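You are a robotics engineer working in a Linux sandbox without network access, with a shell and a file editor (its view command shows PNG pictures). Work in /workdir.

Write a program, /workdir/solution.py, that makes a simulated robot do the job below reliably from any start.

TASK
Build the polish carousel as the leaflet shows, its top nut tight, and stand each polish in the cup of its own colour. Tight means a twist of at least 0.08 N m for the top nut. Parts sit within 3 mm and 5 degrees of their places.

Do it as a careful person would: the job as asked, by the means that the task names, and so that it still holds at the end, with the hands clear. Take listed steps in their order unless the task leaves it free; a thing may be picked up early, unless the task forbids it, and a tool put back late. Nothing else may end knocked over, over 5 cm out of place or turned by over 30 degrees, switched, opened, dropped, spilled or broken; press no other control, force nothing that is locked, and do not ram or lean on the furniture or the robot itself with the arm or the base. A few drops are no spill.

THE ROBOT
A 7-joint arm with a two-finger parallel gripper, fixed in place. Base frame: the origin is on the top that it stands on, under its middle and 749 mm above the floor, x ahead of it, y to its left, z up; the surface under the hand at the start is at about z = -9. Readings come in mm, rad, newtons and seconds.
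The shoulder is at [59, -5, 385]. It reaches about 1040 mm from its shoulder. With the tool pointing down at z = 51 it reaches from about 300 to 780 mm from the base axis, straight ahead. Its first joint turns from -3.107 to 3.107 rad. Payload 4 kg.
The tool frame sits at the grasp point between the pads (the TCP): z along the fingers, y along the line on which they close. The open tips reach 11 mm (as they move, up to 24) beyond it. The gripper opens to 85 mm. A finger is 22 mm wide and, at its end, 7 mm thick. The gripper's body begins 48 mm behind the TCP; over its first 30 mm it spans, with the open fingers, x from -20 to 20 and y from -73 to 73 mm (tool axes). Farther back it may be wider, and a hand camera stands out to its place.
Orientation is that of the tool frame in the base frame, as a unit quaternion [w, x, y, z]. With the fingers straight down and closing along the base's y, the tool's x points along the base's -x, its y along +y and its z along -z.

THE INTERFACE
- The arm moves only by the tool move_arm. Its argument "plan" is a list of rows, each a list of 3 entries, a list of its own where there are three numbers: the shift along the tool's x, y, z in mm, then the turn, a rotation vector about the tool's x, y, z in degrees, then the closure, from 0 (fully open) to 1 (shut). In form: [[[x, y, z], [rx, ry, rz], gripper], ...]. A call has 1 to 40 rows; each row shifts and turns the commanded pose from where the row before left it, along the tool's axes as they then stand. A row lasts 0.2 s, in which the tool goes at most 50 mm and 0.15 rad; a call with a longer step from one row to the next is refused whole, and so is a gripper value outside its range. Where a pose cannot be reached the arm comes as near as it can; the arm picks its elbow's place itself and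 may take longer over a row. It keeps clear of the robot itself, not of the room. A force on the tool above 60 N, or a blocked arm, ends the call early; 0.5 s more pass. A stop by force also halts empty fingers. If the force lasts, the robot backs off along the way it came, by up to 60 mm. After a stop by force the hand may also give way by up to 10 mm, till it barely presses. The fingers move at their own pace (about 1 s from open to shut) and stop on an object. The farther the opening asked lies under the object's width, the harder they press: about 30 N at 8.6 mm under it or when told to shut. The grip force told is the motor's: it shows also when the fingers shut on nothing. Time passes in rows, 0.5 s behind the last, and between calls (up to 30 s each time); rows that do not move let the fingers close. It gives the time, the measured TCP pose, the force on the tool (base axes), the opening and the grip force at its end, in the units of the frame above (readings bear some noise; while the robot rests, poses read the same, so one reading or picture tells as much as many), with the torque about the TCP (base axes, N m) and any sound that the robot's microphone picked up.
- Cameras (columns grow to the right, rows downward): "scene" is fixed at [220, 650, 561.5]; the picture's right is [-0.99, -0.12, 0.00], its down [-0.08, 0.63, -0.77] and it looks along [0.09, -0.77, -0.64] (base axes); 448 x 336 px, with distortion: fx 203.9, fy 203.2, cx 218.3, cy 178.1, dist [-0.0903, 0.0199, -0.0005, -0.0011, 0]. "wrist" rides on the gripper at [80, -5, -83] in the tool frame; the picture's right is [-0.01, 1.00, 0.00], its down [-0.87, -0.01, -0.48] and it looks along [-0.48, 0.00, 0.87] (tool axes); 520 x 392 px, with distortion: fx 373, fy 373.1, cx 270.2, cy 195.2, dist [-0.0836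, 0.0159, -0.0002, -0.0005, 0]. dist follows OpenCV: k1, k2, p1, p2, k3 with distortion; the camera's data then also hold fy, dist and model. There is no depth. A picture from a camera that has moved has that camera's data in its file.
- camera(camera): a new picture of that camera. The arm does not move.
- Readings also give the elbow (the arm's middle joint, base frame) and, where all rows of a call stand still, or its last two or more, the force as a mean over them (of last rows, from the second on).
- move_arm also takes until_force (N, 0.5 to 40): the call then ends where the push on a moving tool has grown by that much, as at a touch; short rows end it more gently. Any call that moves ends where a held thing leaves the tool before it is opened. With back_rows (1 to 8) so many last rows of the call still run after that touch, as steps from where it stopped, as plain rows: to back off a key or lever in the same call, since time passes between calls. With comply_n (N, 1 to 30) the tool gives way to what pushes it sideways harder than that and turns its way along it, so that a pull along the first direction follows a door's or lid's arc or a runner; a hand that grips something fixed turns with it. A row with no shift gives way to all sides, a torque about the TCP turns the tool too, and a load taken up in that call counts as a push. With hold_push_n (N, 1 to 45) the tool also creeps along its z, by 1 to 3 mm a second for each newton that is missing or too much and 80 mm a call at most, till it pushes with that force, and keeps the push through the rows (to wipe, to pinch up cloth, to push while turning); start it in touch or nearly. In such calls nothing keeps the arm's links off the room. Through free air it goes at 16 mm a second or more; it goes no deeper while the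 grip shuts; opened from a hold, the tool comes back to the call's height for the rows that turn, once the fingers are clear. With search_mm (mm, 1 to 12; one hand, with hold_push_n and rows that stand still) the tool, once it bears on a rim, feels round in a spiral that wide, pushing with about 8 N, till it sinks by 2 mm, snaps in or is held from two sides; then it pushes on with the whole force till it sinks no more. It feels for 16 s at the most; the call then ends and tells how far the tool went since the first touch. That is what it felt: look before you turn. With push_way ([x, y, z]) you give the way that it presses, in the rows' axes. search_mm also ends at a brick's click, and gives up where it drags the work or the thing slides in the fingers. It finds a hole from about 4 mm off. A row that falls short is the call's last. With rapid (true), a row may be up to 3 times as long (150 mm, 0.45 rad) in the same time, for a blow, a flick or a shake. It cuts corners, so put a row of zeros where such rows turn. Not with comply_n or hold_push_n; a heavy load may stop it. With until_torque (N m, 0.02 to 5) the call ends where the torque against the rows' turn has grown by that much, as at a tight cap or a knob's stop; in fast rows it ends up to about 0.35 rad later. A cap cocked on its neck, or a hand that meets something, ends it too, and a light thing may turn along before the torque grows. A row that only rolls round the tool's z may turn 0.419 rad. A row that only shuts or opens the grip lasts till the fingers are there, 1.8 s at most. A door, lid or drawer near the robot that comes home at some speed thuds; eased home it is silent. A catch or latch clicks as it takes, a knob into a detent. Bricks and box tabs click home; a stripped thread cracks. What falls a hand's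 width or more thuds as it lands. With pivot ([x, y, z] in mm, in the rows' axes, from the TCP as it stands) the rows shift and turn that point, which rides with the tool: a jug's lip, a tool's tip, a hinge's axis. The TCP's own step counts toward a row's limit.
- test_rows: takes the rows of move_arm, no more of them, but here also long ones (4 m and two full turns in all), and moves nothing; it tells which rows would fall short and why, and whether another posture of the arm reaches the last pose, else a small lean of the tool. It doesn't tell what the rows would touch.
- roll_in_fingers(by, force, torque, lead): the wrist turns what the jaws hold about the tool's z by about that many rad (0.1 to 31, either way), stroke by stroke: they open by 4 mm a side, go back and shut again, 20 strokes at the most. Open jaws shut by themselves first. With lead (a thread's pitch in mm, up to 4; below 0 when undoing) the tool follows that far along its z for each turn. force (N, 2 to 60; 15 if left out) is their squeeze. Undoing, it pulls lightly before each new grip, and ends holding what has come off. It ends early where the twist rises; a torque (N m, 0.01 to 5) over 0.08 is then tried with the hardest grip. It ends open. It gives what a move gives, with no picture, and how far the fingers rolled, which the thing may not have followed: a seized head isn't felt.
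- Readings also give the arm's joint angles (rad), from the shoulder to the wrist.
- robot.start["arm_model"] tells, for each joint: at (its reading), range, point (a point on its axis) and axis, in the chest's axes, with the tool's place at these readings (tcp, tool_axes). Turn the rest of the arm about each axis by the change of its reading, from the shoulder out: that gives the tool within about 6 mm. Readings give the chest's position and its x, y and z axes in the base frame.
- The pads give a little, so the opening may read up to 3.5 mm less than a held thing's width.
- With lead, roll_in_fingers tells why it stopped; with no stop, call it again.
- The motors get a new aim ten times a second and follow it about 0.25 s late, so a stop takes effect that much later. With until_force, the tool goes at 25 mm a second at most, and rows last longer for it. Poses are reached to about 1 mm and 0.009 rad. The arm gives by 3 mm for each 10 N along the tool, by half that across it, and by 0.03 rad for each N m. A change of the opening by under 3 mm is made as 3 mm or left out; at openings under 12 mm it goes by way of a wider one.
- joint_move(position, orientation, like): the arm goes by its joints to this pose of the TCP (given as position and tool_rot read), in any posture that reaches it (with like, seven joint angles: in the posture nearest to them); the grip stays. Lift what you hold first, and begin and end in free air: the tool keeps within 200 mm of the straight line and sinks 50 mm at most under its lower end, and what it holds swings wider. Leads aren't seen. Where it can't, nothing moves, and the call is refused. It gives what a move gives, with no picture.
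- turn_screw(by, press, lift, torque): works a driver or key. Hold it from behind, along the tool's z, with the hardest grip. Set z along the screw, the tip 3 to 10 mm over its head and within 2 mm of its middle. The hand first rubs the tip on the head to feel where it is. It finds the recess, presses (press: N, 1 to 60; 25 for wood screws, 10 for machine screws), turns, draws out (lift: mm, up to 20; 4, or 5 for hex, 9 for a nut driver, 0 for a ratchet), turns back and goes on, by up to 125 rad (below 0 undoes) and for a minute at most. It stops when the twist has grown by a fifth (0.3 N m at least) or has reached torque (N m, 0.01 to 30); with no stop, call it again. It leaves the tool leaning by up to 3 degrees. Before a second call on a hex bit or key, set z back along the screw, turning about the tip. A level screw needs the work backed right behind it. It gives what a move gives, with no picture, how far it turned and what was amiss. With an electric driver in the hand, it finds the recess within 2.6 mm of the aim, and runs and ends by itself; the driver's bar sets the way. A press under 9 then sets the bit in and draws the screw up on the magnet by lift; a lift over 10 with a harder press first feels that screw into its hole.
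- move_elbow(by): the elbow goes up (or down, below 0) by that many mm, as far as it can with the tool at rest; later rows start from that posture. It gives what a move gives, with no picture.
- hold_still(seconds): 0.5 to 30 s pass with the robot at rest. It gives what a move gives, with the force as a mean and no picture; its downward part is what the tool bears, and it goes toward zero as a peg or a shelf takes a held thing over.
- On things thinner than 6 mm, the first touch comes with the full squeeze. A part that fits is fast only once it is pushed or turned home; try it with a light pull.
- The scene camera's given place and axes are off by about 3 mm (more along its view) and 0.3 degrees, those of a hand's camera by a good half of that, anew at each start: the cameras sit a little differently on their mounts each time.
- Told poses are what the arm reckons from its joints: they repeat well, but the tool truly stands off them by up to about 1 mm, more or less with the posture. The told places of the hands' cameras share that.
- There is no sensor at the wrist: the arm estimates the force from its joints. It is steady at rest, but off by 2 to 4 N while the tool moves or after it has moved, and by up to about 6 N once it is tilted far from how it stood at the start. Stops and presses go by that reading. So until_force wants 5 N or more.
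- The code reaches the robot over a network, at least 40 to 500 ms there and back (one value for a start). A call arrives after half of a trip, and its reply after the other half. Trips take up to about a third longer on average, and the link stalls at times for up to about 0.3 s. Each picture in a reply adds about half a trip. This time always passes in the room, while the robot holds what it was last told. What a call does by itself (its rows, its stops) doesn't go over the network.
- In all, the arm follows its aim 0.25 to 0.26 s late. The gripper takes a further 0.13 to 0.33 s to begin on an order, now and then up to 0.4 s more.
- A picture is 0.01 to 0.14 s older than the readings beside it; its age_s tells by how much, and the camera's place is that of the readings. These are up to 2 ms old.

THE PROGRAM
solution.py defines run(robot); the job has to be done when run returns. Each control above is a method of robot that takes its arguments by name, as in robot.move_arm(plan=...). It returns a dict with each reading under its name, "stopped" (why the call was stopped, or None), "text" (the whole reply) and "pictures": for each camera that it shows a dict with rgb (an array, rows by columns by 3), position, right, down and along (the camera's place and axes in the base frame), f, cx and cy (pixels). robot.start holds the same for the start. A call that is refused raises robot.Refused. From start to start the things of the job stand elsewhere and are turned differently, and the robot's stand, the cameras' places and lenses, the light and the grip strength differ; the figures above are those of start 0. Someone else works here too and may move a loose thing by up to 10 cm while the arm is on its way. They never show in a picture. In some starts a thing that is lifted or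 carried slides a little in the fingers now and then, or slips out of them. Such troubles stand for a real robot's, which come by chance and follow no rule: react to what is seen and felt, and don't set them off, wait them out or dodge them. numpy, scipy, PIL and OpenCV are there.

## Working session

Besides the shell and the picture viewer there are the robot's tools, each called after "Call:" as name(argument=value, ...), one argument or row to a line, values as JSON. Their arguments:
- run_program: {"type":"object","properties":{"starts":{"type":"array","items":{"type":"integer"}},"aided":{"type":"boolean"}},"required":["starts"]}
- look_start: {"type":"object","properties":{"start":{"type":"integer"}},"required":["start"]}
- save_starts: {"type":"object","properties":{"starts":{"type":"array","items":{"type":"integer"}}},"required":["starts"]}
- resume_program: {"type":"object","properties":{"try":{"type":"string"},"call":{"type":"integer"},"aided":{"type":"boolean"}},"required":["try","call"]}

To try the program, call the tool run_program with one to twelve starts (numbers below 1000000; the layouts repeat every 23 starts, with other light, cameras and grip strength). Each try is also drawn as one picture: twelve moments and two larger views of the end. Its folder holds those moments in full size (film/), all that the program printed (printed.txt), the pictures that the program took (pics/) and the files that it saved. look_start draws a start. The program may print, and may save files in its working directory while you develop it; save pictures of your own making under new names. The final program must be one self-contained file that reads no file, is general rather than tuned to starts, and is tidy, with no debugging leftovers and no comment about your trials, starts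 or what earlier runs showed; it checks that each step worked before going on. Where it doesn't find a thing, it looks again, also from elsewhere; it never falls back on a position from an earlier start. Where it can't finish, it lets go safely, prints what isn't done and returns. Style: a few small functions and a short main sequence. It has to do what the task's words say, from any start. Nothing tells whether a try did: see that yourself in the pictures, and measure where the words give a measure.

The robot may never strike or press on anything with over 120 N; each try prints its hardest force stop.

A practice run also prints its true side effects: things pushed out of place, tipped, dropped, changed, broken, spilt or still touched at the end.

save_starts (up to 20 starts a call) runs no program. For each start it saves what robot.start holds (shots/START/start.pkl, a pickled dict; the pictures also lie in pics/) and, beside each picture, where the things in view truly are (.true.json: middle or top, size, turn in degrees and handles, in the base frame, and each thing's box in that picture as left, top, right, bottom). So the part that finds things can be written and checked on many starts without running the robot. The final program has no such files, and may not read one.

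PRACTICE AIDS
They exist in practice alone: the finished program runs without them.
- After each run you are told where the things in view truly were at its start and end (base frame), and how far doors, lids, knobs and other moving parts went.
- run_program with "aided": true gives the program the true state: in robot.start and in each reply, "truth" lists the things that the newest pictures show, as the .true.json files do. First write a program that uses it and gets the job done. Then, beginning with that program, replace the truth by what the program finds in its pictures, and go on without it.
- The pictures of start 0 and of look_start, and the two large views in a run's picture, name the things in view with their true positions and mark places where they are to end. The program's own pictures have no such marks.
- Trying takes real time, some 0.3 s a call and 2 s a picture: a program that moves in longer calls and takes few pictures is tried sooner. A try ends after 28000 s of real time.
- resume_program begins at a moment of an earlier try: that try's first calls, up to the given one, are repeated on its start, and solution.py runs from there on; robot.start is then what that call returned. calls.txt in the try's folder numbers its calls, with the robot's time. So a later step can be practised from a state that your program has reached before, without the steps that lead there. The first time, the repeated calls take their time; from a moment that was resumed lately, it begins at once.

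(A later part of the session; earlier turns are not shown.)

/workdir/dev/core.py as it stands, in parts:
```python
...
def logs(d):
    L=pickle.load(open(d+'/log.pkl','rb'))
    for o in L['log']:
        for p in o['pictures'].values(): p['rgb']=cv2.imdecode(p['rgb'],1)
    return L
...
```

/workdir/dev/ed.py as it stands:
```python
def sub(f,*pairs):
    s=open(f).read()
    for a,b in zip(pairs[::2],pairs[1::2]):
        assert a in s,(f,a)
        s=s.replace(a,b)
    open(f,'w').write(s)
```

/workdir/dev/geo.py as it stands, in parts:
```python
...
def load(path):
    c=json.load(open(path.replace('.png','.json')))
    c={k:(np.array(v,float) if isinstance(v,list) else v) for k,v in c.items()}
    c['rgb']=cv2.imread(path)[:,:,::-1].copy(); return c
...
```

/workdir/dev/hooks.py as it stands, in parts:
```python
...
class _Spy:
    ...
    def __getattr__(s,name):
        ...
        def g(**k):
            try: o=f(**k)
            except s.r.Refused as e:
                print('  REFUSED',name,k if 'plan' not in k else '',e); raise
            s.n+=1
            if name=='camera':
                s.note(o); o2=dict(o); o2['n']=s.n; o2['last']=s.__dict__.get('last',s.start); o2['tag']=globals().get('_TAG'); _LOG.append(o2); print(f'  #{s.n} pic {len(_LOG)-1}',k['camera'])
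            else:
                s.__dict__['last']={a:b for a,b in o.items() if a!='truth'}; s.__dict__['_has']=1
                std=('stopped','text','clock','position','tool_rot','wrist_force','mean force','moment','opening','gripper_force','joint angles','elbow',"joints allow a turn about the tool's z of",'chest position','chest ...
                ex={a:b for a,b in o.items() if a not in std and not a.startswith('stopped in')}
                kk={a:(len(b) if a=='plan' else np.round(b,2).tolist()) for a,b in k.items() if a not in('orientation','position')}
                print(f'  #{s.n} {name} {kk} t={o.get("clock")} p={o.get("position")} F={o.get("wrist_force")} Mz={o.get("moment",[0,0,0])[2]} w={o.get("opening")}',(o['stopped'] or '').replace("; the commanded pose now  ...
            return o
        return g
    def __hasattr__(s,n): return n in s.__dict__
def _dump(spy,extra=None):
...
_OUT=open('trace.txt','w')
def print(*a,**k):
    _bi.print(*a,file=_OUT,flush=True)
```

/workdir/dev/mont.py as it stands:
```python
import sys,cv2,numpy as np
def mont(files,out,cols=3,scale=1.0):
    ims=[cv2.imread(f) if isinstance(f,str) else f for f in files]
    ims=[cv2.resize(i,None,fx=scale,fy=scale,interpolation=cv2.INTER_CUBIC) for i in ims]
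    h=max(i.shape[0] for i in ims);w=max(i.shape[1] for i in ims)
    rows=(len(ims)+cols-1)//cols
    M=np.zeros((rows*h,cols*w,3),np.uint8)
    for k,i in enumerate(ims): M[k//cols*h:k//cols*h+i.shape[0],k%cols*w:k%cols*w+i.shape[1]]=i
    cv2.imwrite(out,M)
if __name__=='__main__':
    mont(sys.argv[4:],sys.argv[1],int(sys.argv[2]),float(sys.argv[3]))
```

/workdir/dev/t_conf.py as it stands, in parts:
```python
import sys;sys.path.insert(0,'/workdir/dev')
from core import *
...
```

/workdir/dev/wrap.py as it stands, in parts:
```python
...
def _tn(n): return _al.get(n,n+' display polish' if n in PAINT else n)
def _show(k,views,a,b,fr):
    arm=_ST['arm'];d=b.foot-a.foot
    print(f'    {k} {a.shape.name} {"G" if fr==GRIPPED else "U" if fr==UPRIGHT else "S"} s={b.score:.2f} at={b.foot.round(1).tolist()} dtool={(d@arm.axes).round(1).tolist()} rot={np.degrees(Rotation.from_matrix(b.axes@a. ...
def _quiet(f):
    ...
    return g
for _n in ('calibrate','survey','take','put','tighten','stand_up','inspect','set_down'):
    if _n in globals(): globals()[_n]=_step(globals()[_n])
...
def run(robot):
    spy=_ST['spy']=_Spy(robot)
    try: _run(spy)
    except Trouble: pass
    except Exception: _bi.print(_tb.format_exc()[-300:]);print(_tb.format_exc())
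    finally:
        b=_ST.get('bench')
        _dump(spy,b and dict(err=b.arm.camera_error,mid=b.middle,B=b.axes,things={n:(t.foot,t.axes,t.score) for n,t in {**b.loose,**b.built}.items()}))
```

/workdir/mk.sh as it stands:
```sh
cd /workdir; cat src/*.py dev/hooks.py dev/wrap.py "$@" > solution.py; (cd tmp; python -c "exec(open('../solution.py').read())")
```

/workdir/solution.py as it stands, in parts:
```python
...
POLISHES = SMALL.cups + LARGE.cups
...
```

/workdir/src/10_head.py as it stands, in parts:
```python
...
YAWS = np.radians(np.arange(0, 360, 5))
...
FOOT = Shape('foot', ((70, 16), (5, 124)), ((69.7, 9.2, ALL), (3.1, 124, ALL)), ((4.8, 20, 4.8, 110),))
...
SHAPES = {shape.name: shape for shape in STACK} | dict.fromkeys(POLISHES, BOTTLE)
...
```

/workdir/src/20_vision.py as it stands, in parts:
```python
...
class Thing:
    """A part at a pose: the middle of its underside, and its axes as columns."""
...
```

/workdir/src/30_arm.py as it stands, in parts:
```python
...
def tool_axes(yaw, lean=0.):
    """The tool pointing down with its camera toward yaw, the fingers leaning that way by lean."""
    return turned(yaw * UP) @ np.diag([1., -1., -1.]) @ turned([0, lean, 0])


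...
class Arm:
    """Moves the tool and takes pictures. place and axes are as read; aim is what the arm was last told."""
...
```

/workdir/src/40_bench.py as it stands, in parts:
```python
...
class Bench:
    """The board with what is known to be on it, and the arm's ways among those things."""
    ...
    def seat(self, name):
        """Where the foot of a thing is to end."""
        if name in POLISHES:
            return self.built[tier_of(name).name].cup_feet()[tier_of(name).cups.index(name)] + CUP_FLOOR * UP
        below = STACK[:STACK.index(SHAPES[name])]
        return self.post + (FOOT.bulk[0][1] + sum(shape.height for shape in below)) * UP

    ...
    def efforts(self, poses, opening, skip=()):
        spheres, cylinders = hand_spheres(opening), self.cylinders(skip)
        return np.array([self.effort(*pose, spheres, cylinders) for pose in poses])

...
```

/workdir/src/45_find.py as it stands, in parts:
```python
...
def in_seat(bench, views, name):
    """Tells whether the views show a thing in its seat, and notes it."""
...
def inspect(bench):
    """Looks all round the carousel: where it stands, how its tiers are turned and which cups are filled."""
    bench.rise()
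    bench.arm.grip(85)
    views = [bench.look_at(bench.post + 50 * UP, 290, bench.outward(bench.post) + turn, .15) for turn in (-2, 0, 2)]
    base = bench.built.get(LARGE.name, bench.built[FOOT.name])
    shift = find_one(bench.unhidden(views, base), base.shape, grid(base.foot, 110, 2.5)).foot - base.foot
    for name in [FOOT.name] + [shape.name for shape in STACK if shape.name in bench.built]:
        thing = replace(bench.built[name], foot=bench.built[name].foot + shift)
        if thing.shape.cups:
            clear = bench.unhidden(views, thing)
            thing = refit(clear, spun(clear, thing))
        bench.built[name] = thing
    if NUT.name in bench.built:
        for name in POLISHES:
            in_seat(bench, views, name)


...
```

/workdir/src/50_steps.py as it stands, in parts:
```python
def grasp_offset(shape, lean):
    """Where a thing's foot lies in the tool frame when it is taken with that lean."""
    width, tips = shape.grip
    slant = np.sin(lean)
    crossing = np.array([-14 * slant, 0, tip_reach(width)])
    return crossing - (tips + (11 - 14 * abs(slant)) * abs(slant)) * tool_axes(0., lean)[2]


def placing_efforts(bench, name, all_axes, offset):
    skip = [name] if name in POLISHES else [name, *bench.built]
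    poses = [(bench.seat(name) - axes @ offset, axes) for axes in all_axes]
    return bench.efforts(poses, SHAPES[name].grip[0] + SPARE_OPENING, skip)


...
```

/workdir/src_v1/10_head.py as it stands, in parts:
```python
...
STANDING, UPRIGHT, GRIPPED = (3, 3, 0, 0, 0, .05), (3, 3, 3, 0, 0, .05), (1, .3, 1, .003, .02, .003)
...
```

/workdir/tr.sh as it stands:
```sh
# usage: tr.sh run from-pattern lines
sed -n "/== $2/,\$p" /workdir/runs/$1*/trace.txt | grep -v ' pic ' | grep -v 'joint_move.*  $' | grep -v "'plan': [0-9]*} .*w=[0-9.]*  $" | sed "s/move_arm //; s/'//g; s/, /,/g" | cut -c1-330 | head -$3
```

Call:
run_program(
  starts=[105,110],
  aided=true,
)

```text
start 105: the program ran to its end; ended at 14 s after 6 calls; force stops 0; side effects: none; picture: runs/023_start105/film.png
truly, at the start (base frame, mm): bronze bearing middle [599.0, 10.0, 13.0], turned 137.0 degrees; spacer sleeve middle [598.0, 85.0, 26.0], turned 118.0 degrees; red display polish middle [588.0, 541.0, 44.0], turned -137.0 degrees; orange display polish middle [506.0, 556.0, 44.0], turned 104.0 degrees; yellow display polish middle [554.0, 488.0, 44.0], turned -114.0 degrees; green display polish middle [335.0, 573.0, 44.0], turned 121.0 degrees; teal display polish middle [562.0, 589.0, 44.0], turned 109.0 degrees; blue display polish middle [355.0, 481.0, 44.0], turned 139.0 degrees; purple display polish middle [413.0, 523.0, 44.0], turned 80.0 degrees; pink display polish middle [476.0, 647.0, 44.0], turned -137.0 degrees; large tier middle [441.0, 60.0, 22.0], turned 118.0 degrees; white display polish middle [411.0, 675.0, 44.0], turned -28.0 degrees; grey display polish middle [441.0, 477.0, 44.0], turned 114.0 degrees; black display polish middle [439.0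, 590.0, 44.0], turned -78.0 degrees; brown display polish middle [574.0, 662.0, 44.0], turned 164.0 degrees; gold display polish middle [513.0, 512.0, 44.0], turned 100.0 degrees
truly, at the end (base frame, mm): bronze bearing middle [599.0, 10.0, 13.0], turned 137.0 degrees; spacer sleeve middle [598.0, 85.0, 26.0], turned 118.0 degrees; red display polish middle [588.0, 541.0, 44.0], turned -137.0 degrees; orange display polish middle [506.0, 556.0, 44.0], turned 104.0 degrees; yellow display polish middle [554.0, 488.0, 44.0], turned -114.0 degrees; green display polish middle [335.0, 573.0, 44.0], turned 121.0 degrees; teal display polish middle [562.0, 589.0, 44.0], turned 109.0 degrees; blue display polish middle [355.0, 481.0, 44.0], turned 139.0 degrees; purple display polish middle [413.0, 523.0, 44.0], turned 80.0 degrees; pink display polish middle [476.0, 647.0, 44.0], turned -137.0 degrees; large tier middle [441.0, 60.0, 22.0], turned 118.0 degrees; white display polish middle [411.0, 675.0, 44.0], turned -28.0 degrees; grey display polish middle [441.0, 477.0, 44.0], turned 114.0 degrees; black display polish middle [439.0, 590.0, 44.0], turned -78.0 degrees; brown display polish middle [574.0, 662.0, 44.0], turned 164.0 degrees; gold display polish middle [513.0, 512.0, 44.0], turned 100.0 degrees
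).tolist()} dtool={(d@arm.axes).round(1).tolist()} rot={np.degrees(Rotation.from_matrix(b.axes@a.axes.T).as_rotvec()@arm.axes).round(1).tolist()} local={((b.foot-arm.place)@arm.axes).round(1).tolist()}')
                                               ^^^^^^^
NameError: name 'GRIPPED' is not defined

start 110: the program ran to its end; ended at 11 s after 6 calls; force stops 0; side effects: none; picture: runs/023_start110/film.png
truly, at the start (base frame, mm): bronze bearing middle [795.0, 26.0, 11.0], turned -51.0 degrees; spacer sleeve middle [749.0, 58.0, 24.0], turned 8.0 degrees; red display polish middle [282.0, 167.0, 42.0], turned 29.0 degrees; orange display polish middle [378.0, 385.0, 42.0], turned -177.0 degrees; yellow display polish middle [248.0, 279.0, 42.0], turned 81.0 degrees; green display polish middle [289.0, 433.0, 42.0], turned 122.0 degrees; teal display polish middle [336.0, 348.0, 42.0], turned -54.0 degrees; blue display polish middle [267.0, 352.0, 42.0], turned 98.0 degrees; purple display polish middle [423.0, 347.0, 42.0], turned -37.0 degrees; pink display polish middle [258.0, 234.0, 42.0], turned -58.0 degrees; large tier middle [661.0, -43.0, 20.0], turned 166.0 degrees; white display polish middle [325.0, 409.0, 42.0], turned 53.0 degrees; grey display polish middle [224.0, 362.0, 42.0], turned 36.0 degrees; black display polish middle [312.0, 252.0, 42.0], turned -78.0 degrees; brown display polish middle [346.0, 309.0, 42.0], turned 2.0 degrees; gold display polish middle [333.0, 217.0, 42.0], turned 138.0 degrees
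truly, at the end (base frame, mm): bronze bearing middle [795.0, 26.0, 11.0], turned -51.0 degrees; spacer sleeve middle [749.0, 58.0, 24.0], turned 8.0 degrees; red display polish middle [282.0, 167.0, 42.0], turned 29.0 degrees; orange display polish middle [378.0, 385.0, 42.0], turned -177.0 degrees; yellow display polish middle [248.0, 279.0, 42.0], turned 81.0 degrees; green display polish middle [289.0, 433.0, 42.0], turned 122.0 degrees; teal display polish middle [336.0, 348.0, 42.0], turned -54.0 degrees; blue display polish middle [267.0, 352.0, 42.0], turned 98.0 degrees; purple display polish middle [423.0, 347.0, 42.0], turned -37.0 degrees; pink display polish middle [258.0, 234.0, 42.0], turned -58.0 degrees; large tier middle [661.0, -43.0, 20.0], turned 166.0 degrees; white display polish middle [325.0, 409.0, 42.0], turned 53.0 degrees; grey display polish middle [224.0, 362.0, 42.0], turned 36.0 degrees; black display polish middle [312.0, 252.0, 42.0], turned -78.0 degrees; brown display polish middle [346.0, 309.0, 42.0], turned 2.0 degrees; gold display polish middle [333.0, 217.0, 42.0], turned 138.0 degrees
).tolist()} dtool={(d@arm.axes).round(1).tolist()} rot={np.degrees(Rotation.from_matrix(b.axes@a.axes.T).as_rotvec()@arm.axes).round(1).tolist()} local={((b.foot-arm.place)@arm.axes).round(1).tolist()}')
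                                               ^^^^^^^
NameError: name 'GRIPPED' is not defined
```

```bash
cd /workdir; python - <<'E'
import sys;sys.path.insert(0,'/workdir/dev')
from ed import sub
sub('src/45_find.py',"        for name in POLISHES:\n            in_seat(bench, views, name)","        for name in POLISHES:\n            if name not in bench.loose:\n                in_seat(bench, views, name)")
sub('dev/wrap.py','"G" if fr==GRIPPED else ','',
"('calibrate','survey','take','put','tighten','stand_up','inspect','set_down')","('find_bench','calibrate','survey','take','carry_over','lower','release','push_home','confirm','let_go','tighten','stand_up','inspect','set_down')",
"        b=_ST.get('bench')\n","        b=_ST.get('bench')\n        for m in _NOTES[:6]: _bi.print(m)\n")
sub('dev/hooks.py',"_LOG=[]\n","_LOG=[];_NOTES=[]\n",
"def print(*a,**k):\n","def print(*a,**k):\n    if str(a[0]).startswith('Not done'): _bi.print(*a)\n",
"""print(f'  #{s.n} pic {len(_LOG)-1}',k['camera'])
""","""print(f'  #{s.n} pic {len(_LOG)-1}',k['camera'])
                tag=(o2['tag'] or '').split(' ',1)
                if tag[0] in('take','carry_over') and 'truth' in o:
                    t=[t for t in o['truth'] if t['name']==_tn(tag[1])];a=_ST['arm']
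                    loc=(np.array(t[0]['centre'])-a.place)@a.axes if t else None
                    if tag[0]=='take': s.__dict__['loc']=loc
                    elif t and s.__dict__.get('loc') is not None:
                        d=loc-s.loc;print('      INHAND',d.round(1),t[0].get('tilt',0))
                        if np.hypot(d[0],d[2])>2 or t[0].get('tilt',0)>2: _NOTES.append(f'#{s.n} slid {tag[1]} {d.round(1)} tilt {t[0].get("tilt",0)}')
""",
"                kk={a","                if 'heard' in o: _NOTES.append(f'#{s.n} {_TAG} heard {o[\"heard\"]}')\n                if 'search_mm' in k: _NOTES.append(f'#{s.n} {_TAG} spiral')\n                kk={a")
E
sh mk.sh; python -m pyflakes solution.py 2>&1 | head
```

```text
python3.13: No module named pyflakes
```

Call:
run_program(
  starts=[105],
  aided=true,
)

```text
start 105: the program ran to its end; ended at 1557 s after 797 calls; force stops 0; side effects: none; picture: runs/024_start105/film.png
truly, at the start (base frame, mm): bronze bearing middle [599.0, 10.0, 13.0], turned 137.0 degrees; spacer sleeve middle [598.0, 85.0, 26.0], turned 118.0 degrees; red display polish middle [588.0, 541.0, 44.0], turned -137.0 degrees; orange display polish middle [506.0, 556.0, 44.0], turned 104.0 degrees; yellow display polish middle [554.0, 488.0, 44.0], turned -114.0 degrees; green display polish middle [335.0, 573.0, 44.0], turned 121.0 degrees; teal display polish middle [562.0, 589.0, 44.0], turned 109.0 degrees; blue display polish middle [355.0, 481.0, 44.0], turned 139.0 degrees; purple display polish middle [413.0, 523.0, 44.0], turned 80.0 degrees; pink display polish middle [476.0, 647.0, 44.0], turned -137.0 degrees; large tier middle [441.0, 60.0, 22.0], turned 118.0 degrees; white display polish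 middle [411.0, 675.0, 44.0], turned -28.0 degrees; grey display polish middle [441.0, 477.0, 44.0], turned 114.0 degrees; black display polish middle [439.0, 590.0, 44.0], turned -78.0 degrees; brown display polish middle [574.0, 662.0, 44.0], turned 164.0 degrees; gold display polish middle [513.0, 512.0, 44.0], turned 100.0 degrees
truly, at the end (base frame, mm): red display polish middle [548.0, 324.0, 74.0], turned -5.0 degrees; orange display polish middle [526.0, 269.0, 74.0], turned -173.0 degrees; yellow display polish middle [473.0, 244.0, 74.0], turned -67.0 degrees; green display polish middle [418.0, 265.0, 74.0], turned 104.0 degrees; teal display polish middle [393.0, 320.0, 74.0], turned 63.0 degrees; blue display polish middle [413.0, 374.0, 74.0], turned -148.0 degrees; purple display polish middle [468.0, 398.0, 74.0], turned 119.0 degrees; pink display polish middle [476.0, 647.0, 44.0], turned -137.0 degrees; large tier middle [470.0, 322.0, 47.0], turned 92.0 degrees; white display polish middle [510.0, 326.0, 134.0], turned -58.0 degrees; grey display polish middle [487.0, 286.0, 134.0], turned 178.0 degrees; black display polish middle [441.0, 295.0, 134.0], turned -90.0 degrees; brown display polish middle [436.0, 342.0, 134.0], turned 96.0 degrees; gold display polish middle [479.0, 361.0, 134.0], turned 81.0 degrees; small tier middle [470.0, 322.0, 107.0], turned 97.0 degrees; top nut middle [470.0, 322.0, 132.0], turned 131.0 degrees
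#19 calibrate: the large tier is not where it was
#29 calibrate: the large tier is not where it was
#198 confirm sleeve: it is not in its seat
#229 survey: not in sight: sleeve
#445 take pink: there is no room to take it
#477 take pink: there is no room to take it
#508 take pink: there is no room to take it
#539 take pink: there is no room to take it
#694 take pink: there is no room to take it
#725 take pink: there is no room to take it
#756 take pink: there is no room to take it
#787 take pink: there is no room to take it
Not done: pink.
#164 lower large tier spiral
#185 lower sleeve spiral
```

```bash
cd /workdir; sed -i 's/| cut -c1-330/| sed "s\/ dtool=\\(.*\\) rot=.*\/ d=\\1\/; s\/ t=[0-9.]*\/\/; s\/ Mz=[-0-9.]*\/\/" | cut -c1-260/' tr.sh; sh tr.sh 024 find_bench 100
```

```text
== find_bench
    refit foot U s=0.72 at=[476.7,325.1,7.5] d=[0.2,-0.0,-0.5]
  #10 {plan: 28,until_force: 7} p=[476.7,324.7,156.7] F=[-1.1,-0.6,-0.2] w=0.0 stopped in row 18: TOUCH 
== calibrate
    refit large tier S s=0.29 at=[440.5,57.2,8.8] d=[2.7,4.6,-0.0]
TROUBLE the large tier is not where it was
g - the large tier is not where it was
== let_go
== calibrate
    refit large tier S s=0.29 at=[440.3,57.5,8.8] d=[2.5,4.8,0.0]
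TROUBLE the large tier is not where it was
g - the large tier is not where it was
== let_go
== calibrate
    refit large tier S s=0.39 at=[441.2,56.3,8.8] d=[1.4,7.1,0.0]
    refit large tier S s=0.62 at=[444.9,62.1,8.8] d=[-0.4,0.1,-0.1]
    refit large tier S s=0.52 at=[440.3,64.2,8.8] d=[4.7,-1.5,0.0]
    refit large tier U s=0.64 at=[444.1,61.5,6.3] d=[-0.0,-1.3,2.5]
    refit large tier U s=0.00 at=[440.9,58.5,8.8] d=[0.7,-5.6,-0.0]
    refit large tier U s=0.59 at=[440.8,56.7,7.0] d=[-0.3,-7.1,1.7]
    refit large tier U s=0.65 at=[444.9,62.1,8.3] d=[-0.2,-0.3,0.5]
    refit large tier U s=0.71 at=[440.6,64.0,7.5] d=[4.3,-1.5,1.3]
== inspect
== survey
== take bearing
    refit bearing S s=0.52 at=[599.5,10.5,8.8] d=[-0.3,0.3,-0.0]
  #85 {plan: 8,until_force: 8} p=[600.8,10.8,32.1] F=[0.5,0.0,-0.6] w=56.3  
    refit bearing S s=0.57 at=[599.8,9.8,8.8] d=[0.3,0.7,-0.0]
== carry_over bearing
      TRUE bronze bearing [472.0,327.0,163.0] d 373 tilt 0
      INHAND [ 0.4 -0.6 -0.4] 0
    fit bearing S s=0.66 at=[471.7,327.1,158.0] d=[-0.5,-1.1,-0.0]
    refit foot S s=0.71 at=[473.1,327.9,8.8] d=[-0.0,-0.6,-0.0]
== lower bearing
  #93 {plan: 39,until_force: 8} p=[474.0,329.2,142.9] F=[0.6,-0.2,0.6] w=42.0 stopped in row 9: TOUCH 
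== release
== push_home
== inspect
      TRUE bronze bearing [473.0,327.0,29.0] d 134 tilt 0
== confirm bearing
    refit bearing S s=0.53 at=[473.1,327.7,24.8] d=[0.2,0.0,0.0]
== take large tier
    refit large tier S s=0.58 at=[441.3,59.8,8.8] d=[0.4,0.7,0.2]
  #155 {plan: 8,until_force: 8} p=[437.7,63.4,42.6] F=[-1.2,0.4,-0.4] w=44.0  
    refit large tier S s=0.51 at=[441.0,59.9,8.8] d=[-0.2,0.1,-0.1]
== carry_over large tier
      TRUE large tier [474.0,328.0,171.0] d 308 tilt 0
      INHAND [-0.2 -0.8  0.6] 0
    fit large tier S s=0.52 at=[474.1,328.0,158.0] d=[0.1,-0.8,0.0]
== lower large tier
  #163 {plan: 36,until_force: 8} p=[470.7,331.9,111.5] F=[2.0,-2.7,-0.5] w=27.7 stopped in row 22: TOUCH 
  #164 {plan: 5,hold_push_n: 10,search_mm: 4,push_way: [-0.46,-0.0,0.89]} p=[471.1,331.0,67.4] F=[-1.0,-2.0,8.0] w=27.7  {the tool went since the first touch: [0.3,-1.1,-0.3]}
  #165 {plan: 2,until_force: 8} p=[471.2,331.1,67.3] F=[-3.3,-3.4,14.1] w=27.7  
== release
== confirm large tier
      TRUE large tier [473.0,327.0,47.0] d 124 tilt 0
    refit large tier S s=0.63 at=[472.9,327.0,33.8] d=[0.4,0.5,0.2]
== take sleeve
    refit sleeve S s=0.63 at=[598.4,85.0,8.8] d=[-0.1,0.5,-0.0]
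  #176 {plan: 8,until_force: 8} p=[598.4,85.8,44.3] F=[-1.4,-1.6,-0.8] w=38.4  
    refit sleeve S s=0.50 at=[598.3,85.1,8.8] d=[-0.1,-0.1,0.0]
== carry_over sleeve
      TRUE spacer sleeve [473.0,327.0,175.0] d 310 tilt 0
      INHAND [-0.3 -0.2 -0.1] 0
    fit sleeve S s=0.42 at=[473.1,327.0,157.5] d=[-0.7,0.0,-0.0]
== lower sleeve
  #184 {plan: 27,until_force: 8} p=[473.1,327.4,128.0] F=[-0.4,0.8,1.0] w=22.4 stopped in row 17: TOUCH 
  #185 {plan: 5,hold_push_n: 10,search_mm: 4,push_way: [-0.0,0.01,1.0]} p=[470.2,321.6,95.2] F=[2.7,7.7,5.4] w=22.4  {the tool went since the first touch: [-2.9,-5.8,-0.6]}
  #186 {plan: 2,until_force: 8} p=[470.5,321.8,95.2] F=[-0.7,-1.4,-0.3] w=22.4 stopped in row 2: TOUCH 
== release
== confirm sleeve
      TRUE bronze bearing [470.0,322.0,29.0] d 6 tilt 0
      TRUE spacer sleeve [470.0,321.0,77.0] d 98 tilt 0
      TRUE large tier [470.0,322.0,47.0] d 6 tilt 0
    refit sleeve S s=0.51 at=[470.1,321.8,59.8] d=[-5.9,2.8,-0.2]
    refit sleeve S s=0.52 at=[470.1,322.1,59.8] d=[-6.0,-2.0,0.0]
TROUBLE it is not in its seat
build_in sleeve - it is not in its seat
== let_go
== inspect
    refit large tier S s=0.59 at=[470.8,322.3,33.8] d=[-0.0,-0.0,-0.0]
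== survey
TROUBLE not in sight: sleeve
build_in sleeve - not in sight: sleeve
== let_go
== inspect
    refit large tier S s=0.63 at=[470.7,322.2,33.8] d=[-0.0,0.0,-0.0]
== survey
== confirm sleeve
    refit sleeve S s=0.00 at=[466.7,318.2,59.8] d=[-5.0,-2.0,-1.8]
    refit sleeve S s=0.55 at=[469.9,322.0,59.8] d=[0.4,-0.7,0.0]
== take small tier
    refit small tier S s=0.61 at=[572.0,177.9,8.8] d=[-0.5,0.1,0.0]
  #274 {plan: 8,until_force: 8} p=[571.7,178.5,48.5] F=[0.2,-1.0,0.4] w=44.5  
    refit small tier S s=0.59 at=[572.0,177.9,8.8] d=[-0.0,-0.0,0.0]
== carry_over small tier
    fit small tier S s=0.52 at=[470.6,322.0,158.2] d=[-0.3,-0.4,-0.0]
== lower small tier
  #282 {plan: 16,until_force: 8} p=[470.9,322.5,134.0] F=[-1.9,-1.6,6.3] w=29.1  
== release
```

```bash
cd /workdir; cat >> dev/core.py <<'E'
class _R:
    def __init__(s,n=0): s.start=pickle.load(open(f'/workdir/shots/{n}/start.pkl','rb'))
def mkbench(L):
    E=L['extra'];b=Bench(Arm(_R()));b.middle,b.axes=E['mid'],E['B'];b.arm.camera_error=E['err']
    for n,(f,a,s) in E['things'].items():
        (b.built if n=='foot' or f[2]>b.middle[2]+14 else b.loose)[n]=Thing(SHAPES.get(n,FOOT),f,a,s)
    return b
np.set_printoptions(precision=2,suppress=True,linewidth=200)
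E
python - <<'E'
import sys;sys.path.insert(0,'/workdir/dev')
from core import *
b=mkbench(logs('runs/024_start105'));name='pink';thing=b.loose[name];print(thing.foot,b.seat(name),b.arm.links,b.arm.shoulder)
for lean in np.radians(thing.shape.leans):
    offset, all_axes = grasp_offset(thing.shape, lean), [tool_axes(yaw, lean) for yaw in YAWS]
    taking = b.efforts([(thing.foot - axes @ offset, axes) for axes in all_axes], 30, [name])
    placing = placing_efforts(b, name, all_axes, offset)
    print(lean,taking.min(),placing.min(),placing.argmin()*5)
print({n:(t.foot-b.seat(name)).round() for n,t in b.built.items()})
E
grep -A12 '== tighten' runs/024*/trace.txt | cut -c1-200; grep 'refit small' runs/024*/trace.txt | cut -c1-120
```

```text
[476.06 647.26   8.76] [523.08 378.66  38.26] [420.82 314.4  309.5 ] [ 60.2   0.  384.9]
0.0 40.0 1.3088462565191312 45
0.17453292519943295 21.250738871723158 5.410448523610226 45
-0.17453292519943295 22.186983790271995 1.7855338777409506 45
0.3490658503988659 0.011893433714501541 13.034821929185828 245
0.5235987755982988 0.07784909700130595 21.395400704036916 45
0.6981317007977318 0.3129739680168825 21.99357286875306 145
{'foot': array([-52., -56., -30.]), 'bearing': array([-52., -56., -14.]), 'large tier': array([-53., -56.,  -4.]), 'sleeve': array([-52., -56.,  22.]), 'small tier': array([-53., -56.,  56.]), 'top nut': array([-52., -56.,  82.]), 'white': array([-13., -51.,  60.]), 'gold': array([-45., -17.,  60.]), 'brown': array([-88., -37.,  60.]), 'black': array([-82., -83.,  60.]), 'grey': array([-36., -92.,  60.]), 'red': array([ 24., -54.,   0.]), 'purple': array([-55.,  21.,   0.]), 'blue': array([-109.,   -4.,    0.]), 'teal': array([-129.,  -59.,    0.]), 'green': array([-105., -113.,    0.]), 'yellow': array([ -50., -133.,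    0.]), 'orange': array([   4., -109.,    0.])}
== tighten
  #305 move_arm {'plan': 1} t=559.0 p=[471.1, 321.5, 210.2] F=[-0.3, -0.6, 0.8] Mz=0.06 w=40.9  
  #306 joint_move {'like': [0.67, 0.72, 0.0, 1.53, -0.0, 0.89, -0.0]} t=567.0 p=[470.6, 321.4, 193.5] F=[-0.5, -0.5, 1.6] Mz=-0.14 w=40.9  
  #307 move_arm {'plan': 1} t=567.8 p=[470.4, 322.6, 153.5] F=[0.3, -0.5, 0.8] Mz=-0.08 w=40.9  
  #308 move_arm {'plan': 1} t=569.6 p=[470.5, 322.3, 153.0] F=[0.6, -0.5, 1.1] Mz=0.08 w=26.3  
  #309 roll_in_fingers {'by': 16, 'force': 20, 'torque': 0.16, 'lead': 1.25} t=634.2 p=[470.4, 322.0, 149.7] F=[-0.5, -0.1, 0.6] Mz=0.05 w=40.3  {'fingers rolled': 16.005, 'strokes': 6}
  #310 roll_in_fingers {'by': 12, 'force': 20, 'torque': 0.16, 'lead': 1.25} t=693.9 p=[469.8, 321.9, 148.3] F=[0.1, -0.4, -1.2] Mz=0.08 w=39.2  {'fingers rolled': 12.008, 'strokes': 5}
  #311 roll_in_fingers {'by': 12, 'force': 20, 'torque': 0.16, 'lead': 1.25} t=735.6 p=[470.2, 323.0, 147.6] F=[0.4, -0.8, 1.0] Mz=-0.01 w=39.2 the twist at the wrist rose to the torque asked for {'fi
  #312 move_arm {'plan': 1} t=736.8 p=[470.2, 323.0, 147.6] F=[0.4, -0.9, 1.1] Mz=-0.02 w=26.3  
  #313 move_arm {'plan': 1} t=737.5 p=[470.3, 323.0, 147.6] F=[-0.4, -0.9, 1.5] Mz=0.22 w=26.3  
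  #314 move_arm {'plan': 1} t=738.9 p=[470.3, 323.0, 147.5] F=[-0.6, -0.8, 1.1] Mz=-0.02 w=41.2  
  #315 move_arm {'plan': 2} t=740.0 p=[470.1, 322.1, 193.2] F=[-0.2, -1.1, 0.0] Mz=-0.02 w=41.2  
  #316 move_arm {'plan': 1} t=741.6 p=[470.1, 322.1, 193.1] F=[-0.2, -1.2, 0.0] Mz=-0.02 w=0.0  
    refit small tier S s=0.61 at=[572.0, 177.9, 8.8] dtool=[-0.5, 0.1, 0.0] rot=[0.0, 0.0, 0.1] local=[-0.3, 0.9, 94.4]
    refit small tier S s=0.59 at=[572.0, 177.9, 8.8] dtool=[-0.0, -0.0, 0.0] rot=[-0.0, -0.0, -0.0] local=[-0.3, 0.6, 39
    refit small tier S s=0.53 at=[470.8, 322.3, 93.8] dtool=[0.1, 0.0, 0.0] rot=[-0.0, -0.0, 0.4] local=[-0.7, -0.1, 95.
    refit small tier S s=0.51 at=[470.8, 322.2, 93.8] dtool=[-0.1, 0.1, -0.0] rot=[-0.1, 0.0, 0.4] local=[-24.9, -5.5, 1
    refit small tier S s=0.53 at=[471.0, 322.1, 93.8] dtool=[0.2, 0.1, 0.1] rot=[-0.0, -0.0, 0.1] local=[-66.7, -19.2, 9
    refit small tier S s=0.37 at=[470.2, 322.0, 93.8] dtool=[-0.1, -0.8, -0.0] rot=[0.2, -0.0, -1.2] local=[-55.8, -12.0
    refit small tier S s=0.45 at=[470.4, 321.3, 93.8] dtool=[0.3, 0.6, 0.2] rot=[0.7, 0.0, -1.2] local=[-14.9, 9.0, 117.
    refit small tier S s=0.44 at=[470.6, 321.3, 93.8] dtool=[0.2, 0.2, 0.0] rot=[-0.2, 0.0, 1.1] local=[21.0, 1.8, 115.0
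    refit small tier S s=0.56 at=[470.7, 322.3, 93.8] dtool=[0.9, 0.5, 0.2] rot=[-0.0, 0.0, 0.2] local=[23.0, 0.4, 114.8
    refit small tier S s=0.44 at=[470.1, 322.8, 93.8] dtool=[0.8, -0.4, 0.1] rot=[-0.2, -0.0, 1.2] local=[-24.9, -4.9, 1
    refit small tier S s=0.46 at=[470.1, 322.9, 93.8] dtool=[-0.0, 0.1, -0.0] rot=[0.1, 0.0, -0.4] local=[-25.2, -6.0, 1
    refit small tier S s=0.47 at=[470.3, 323.0, 93.8] dtool=[-0.0, -0.1, -0.0] rot=[0.0, 0.0, -0.3] local=[-25.8, -6.8, 
    refit small tier S s=0.43 at=[470.1, 322.8, 93.8] dtool=[0.0, 0.0, 0.0] rot=[0.1, 0.0, -0.5] local=[-25.1, -7.0, 148
    refit small tier S s=0.48 at=[470.5, 322.6, 93.8] dtool=[-0.6, -0.2, -0.1] rot=[-0.2, -0.0, 1.1] local=[-26.6, -5.9,
    refit small tier S s=0.49 at=[470.4, 322.6, 93.8] dtool=[-0.0, 0.0, -0.0] rot=[0.1, -0.0, -0.5] local=[-26.3, -5.7, 
    refit small tier S s=0.54 at=[470.5, 322.4, 93.8] dtool=[-0.0, -0.0, -0.0] rot=[0.1, -0.0, -0.5] local=[-26.3, -5.6,
    refit small tier S s=0.48 at=[470.7, 322.4, 93.8] dtool=[0.0, -0.0, 0.0] rot=[0.1, -0.0, -0.5] local=[-26.4, -5.8, 1
    refit small tier S s=0.48 at=[470.5, 322.7, 93.8] dtool=[0.0, 0.1, 0.0] rot=[-0.2, 0.0, 1.1] local=[-25.4, -5.8, 147
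```

```bash
cd /workdir; ls shots/0 shots/0/pics; python - <<'E'
import json,glob
f=sorted(glob.glob('/workdir/shots/0/pics/*scene*true.json'))[0]
T=json.load(open(f));T=T if isinstance(T,list) else T.get('things',T)
for t in T:
    if 'polish' not in t['name'] or 'red' in t['name']: print(t)
E
```

```text
shots/0:
pics
start.pkl

shots/0/pics:
000_scene.json
000_scene.png
000_scene.true.json
000_wrist.json
000_wrist.png
000_wrist.true.json
{'name': 'bronze bearing', 'centre': [829.0, -35.0, 8.0], 'size': [42.0, 42.0, 9.0], 'yaw': -33.0, 'tilt': 0, 'foot_top_z': [3.0, 12.0], 'box': [103, 164, 112, 171]}
{'name': 'spacer sleeve', 'centre': [775.0, 12.0, 20.0], 'size': [24.0, 24.0, 34.0], 'yaw': 27.0, 'tilt': 0, 'foot_top_z': [3.0, 37.0], 'box': [108, 168, 116, 177]}
{'name': 'red display polish', 'centre': [420.0, 388.0, 39.0], 'size': [26.0, 26.0, 71.0], 'yaw': -51.0, 'tilt': 0, 'foot_top_z': [3.0, 74.0], 'box': [153, 250, 165, 269]}
{'name': 'large tier', 'centre': [684.0, -102.0, 16.0], 'size': [192.0, 192.0, 26.0], 'yaw': 161.0, 'tilt': 0, 'foot_top_z': [3.0, 29.0], 'box': [121, 150, 162, 174]}
```

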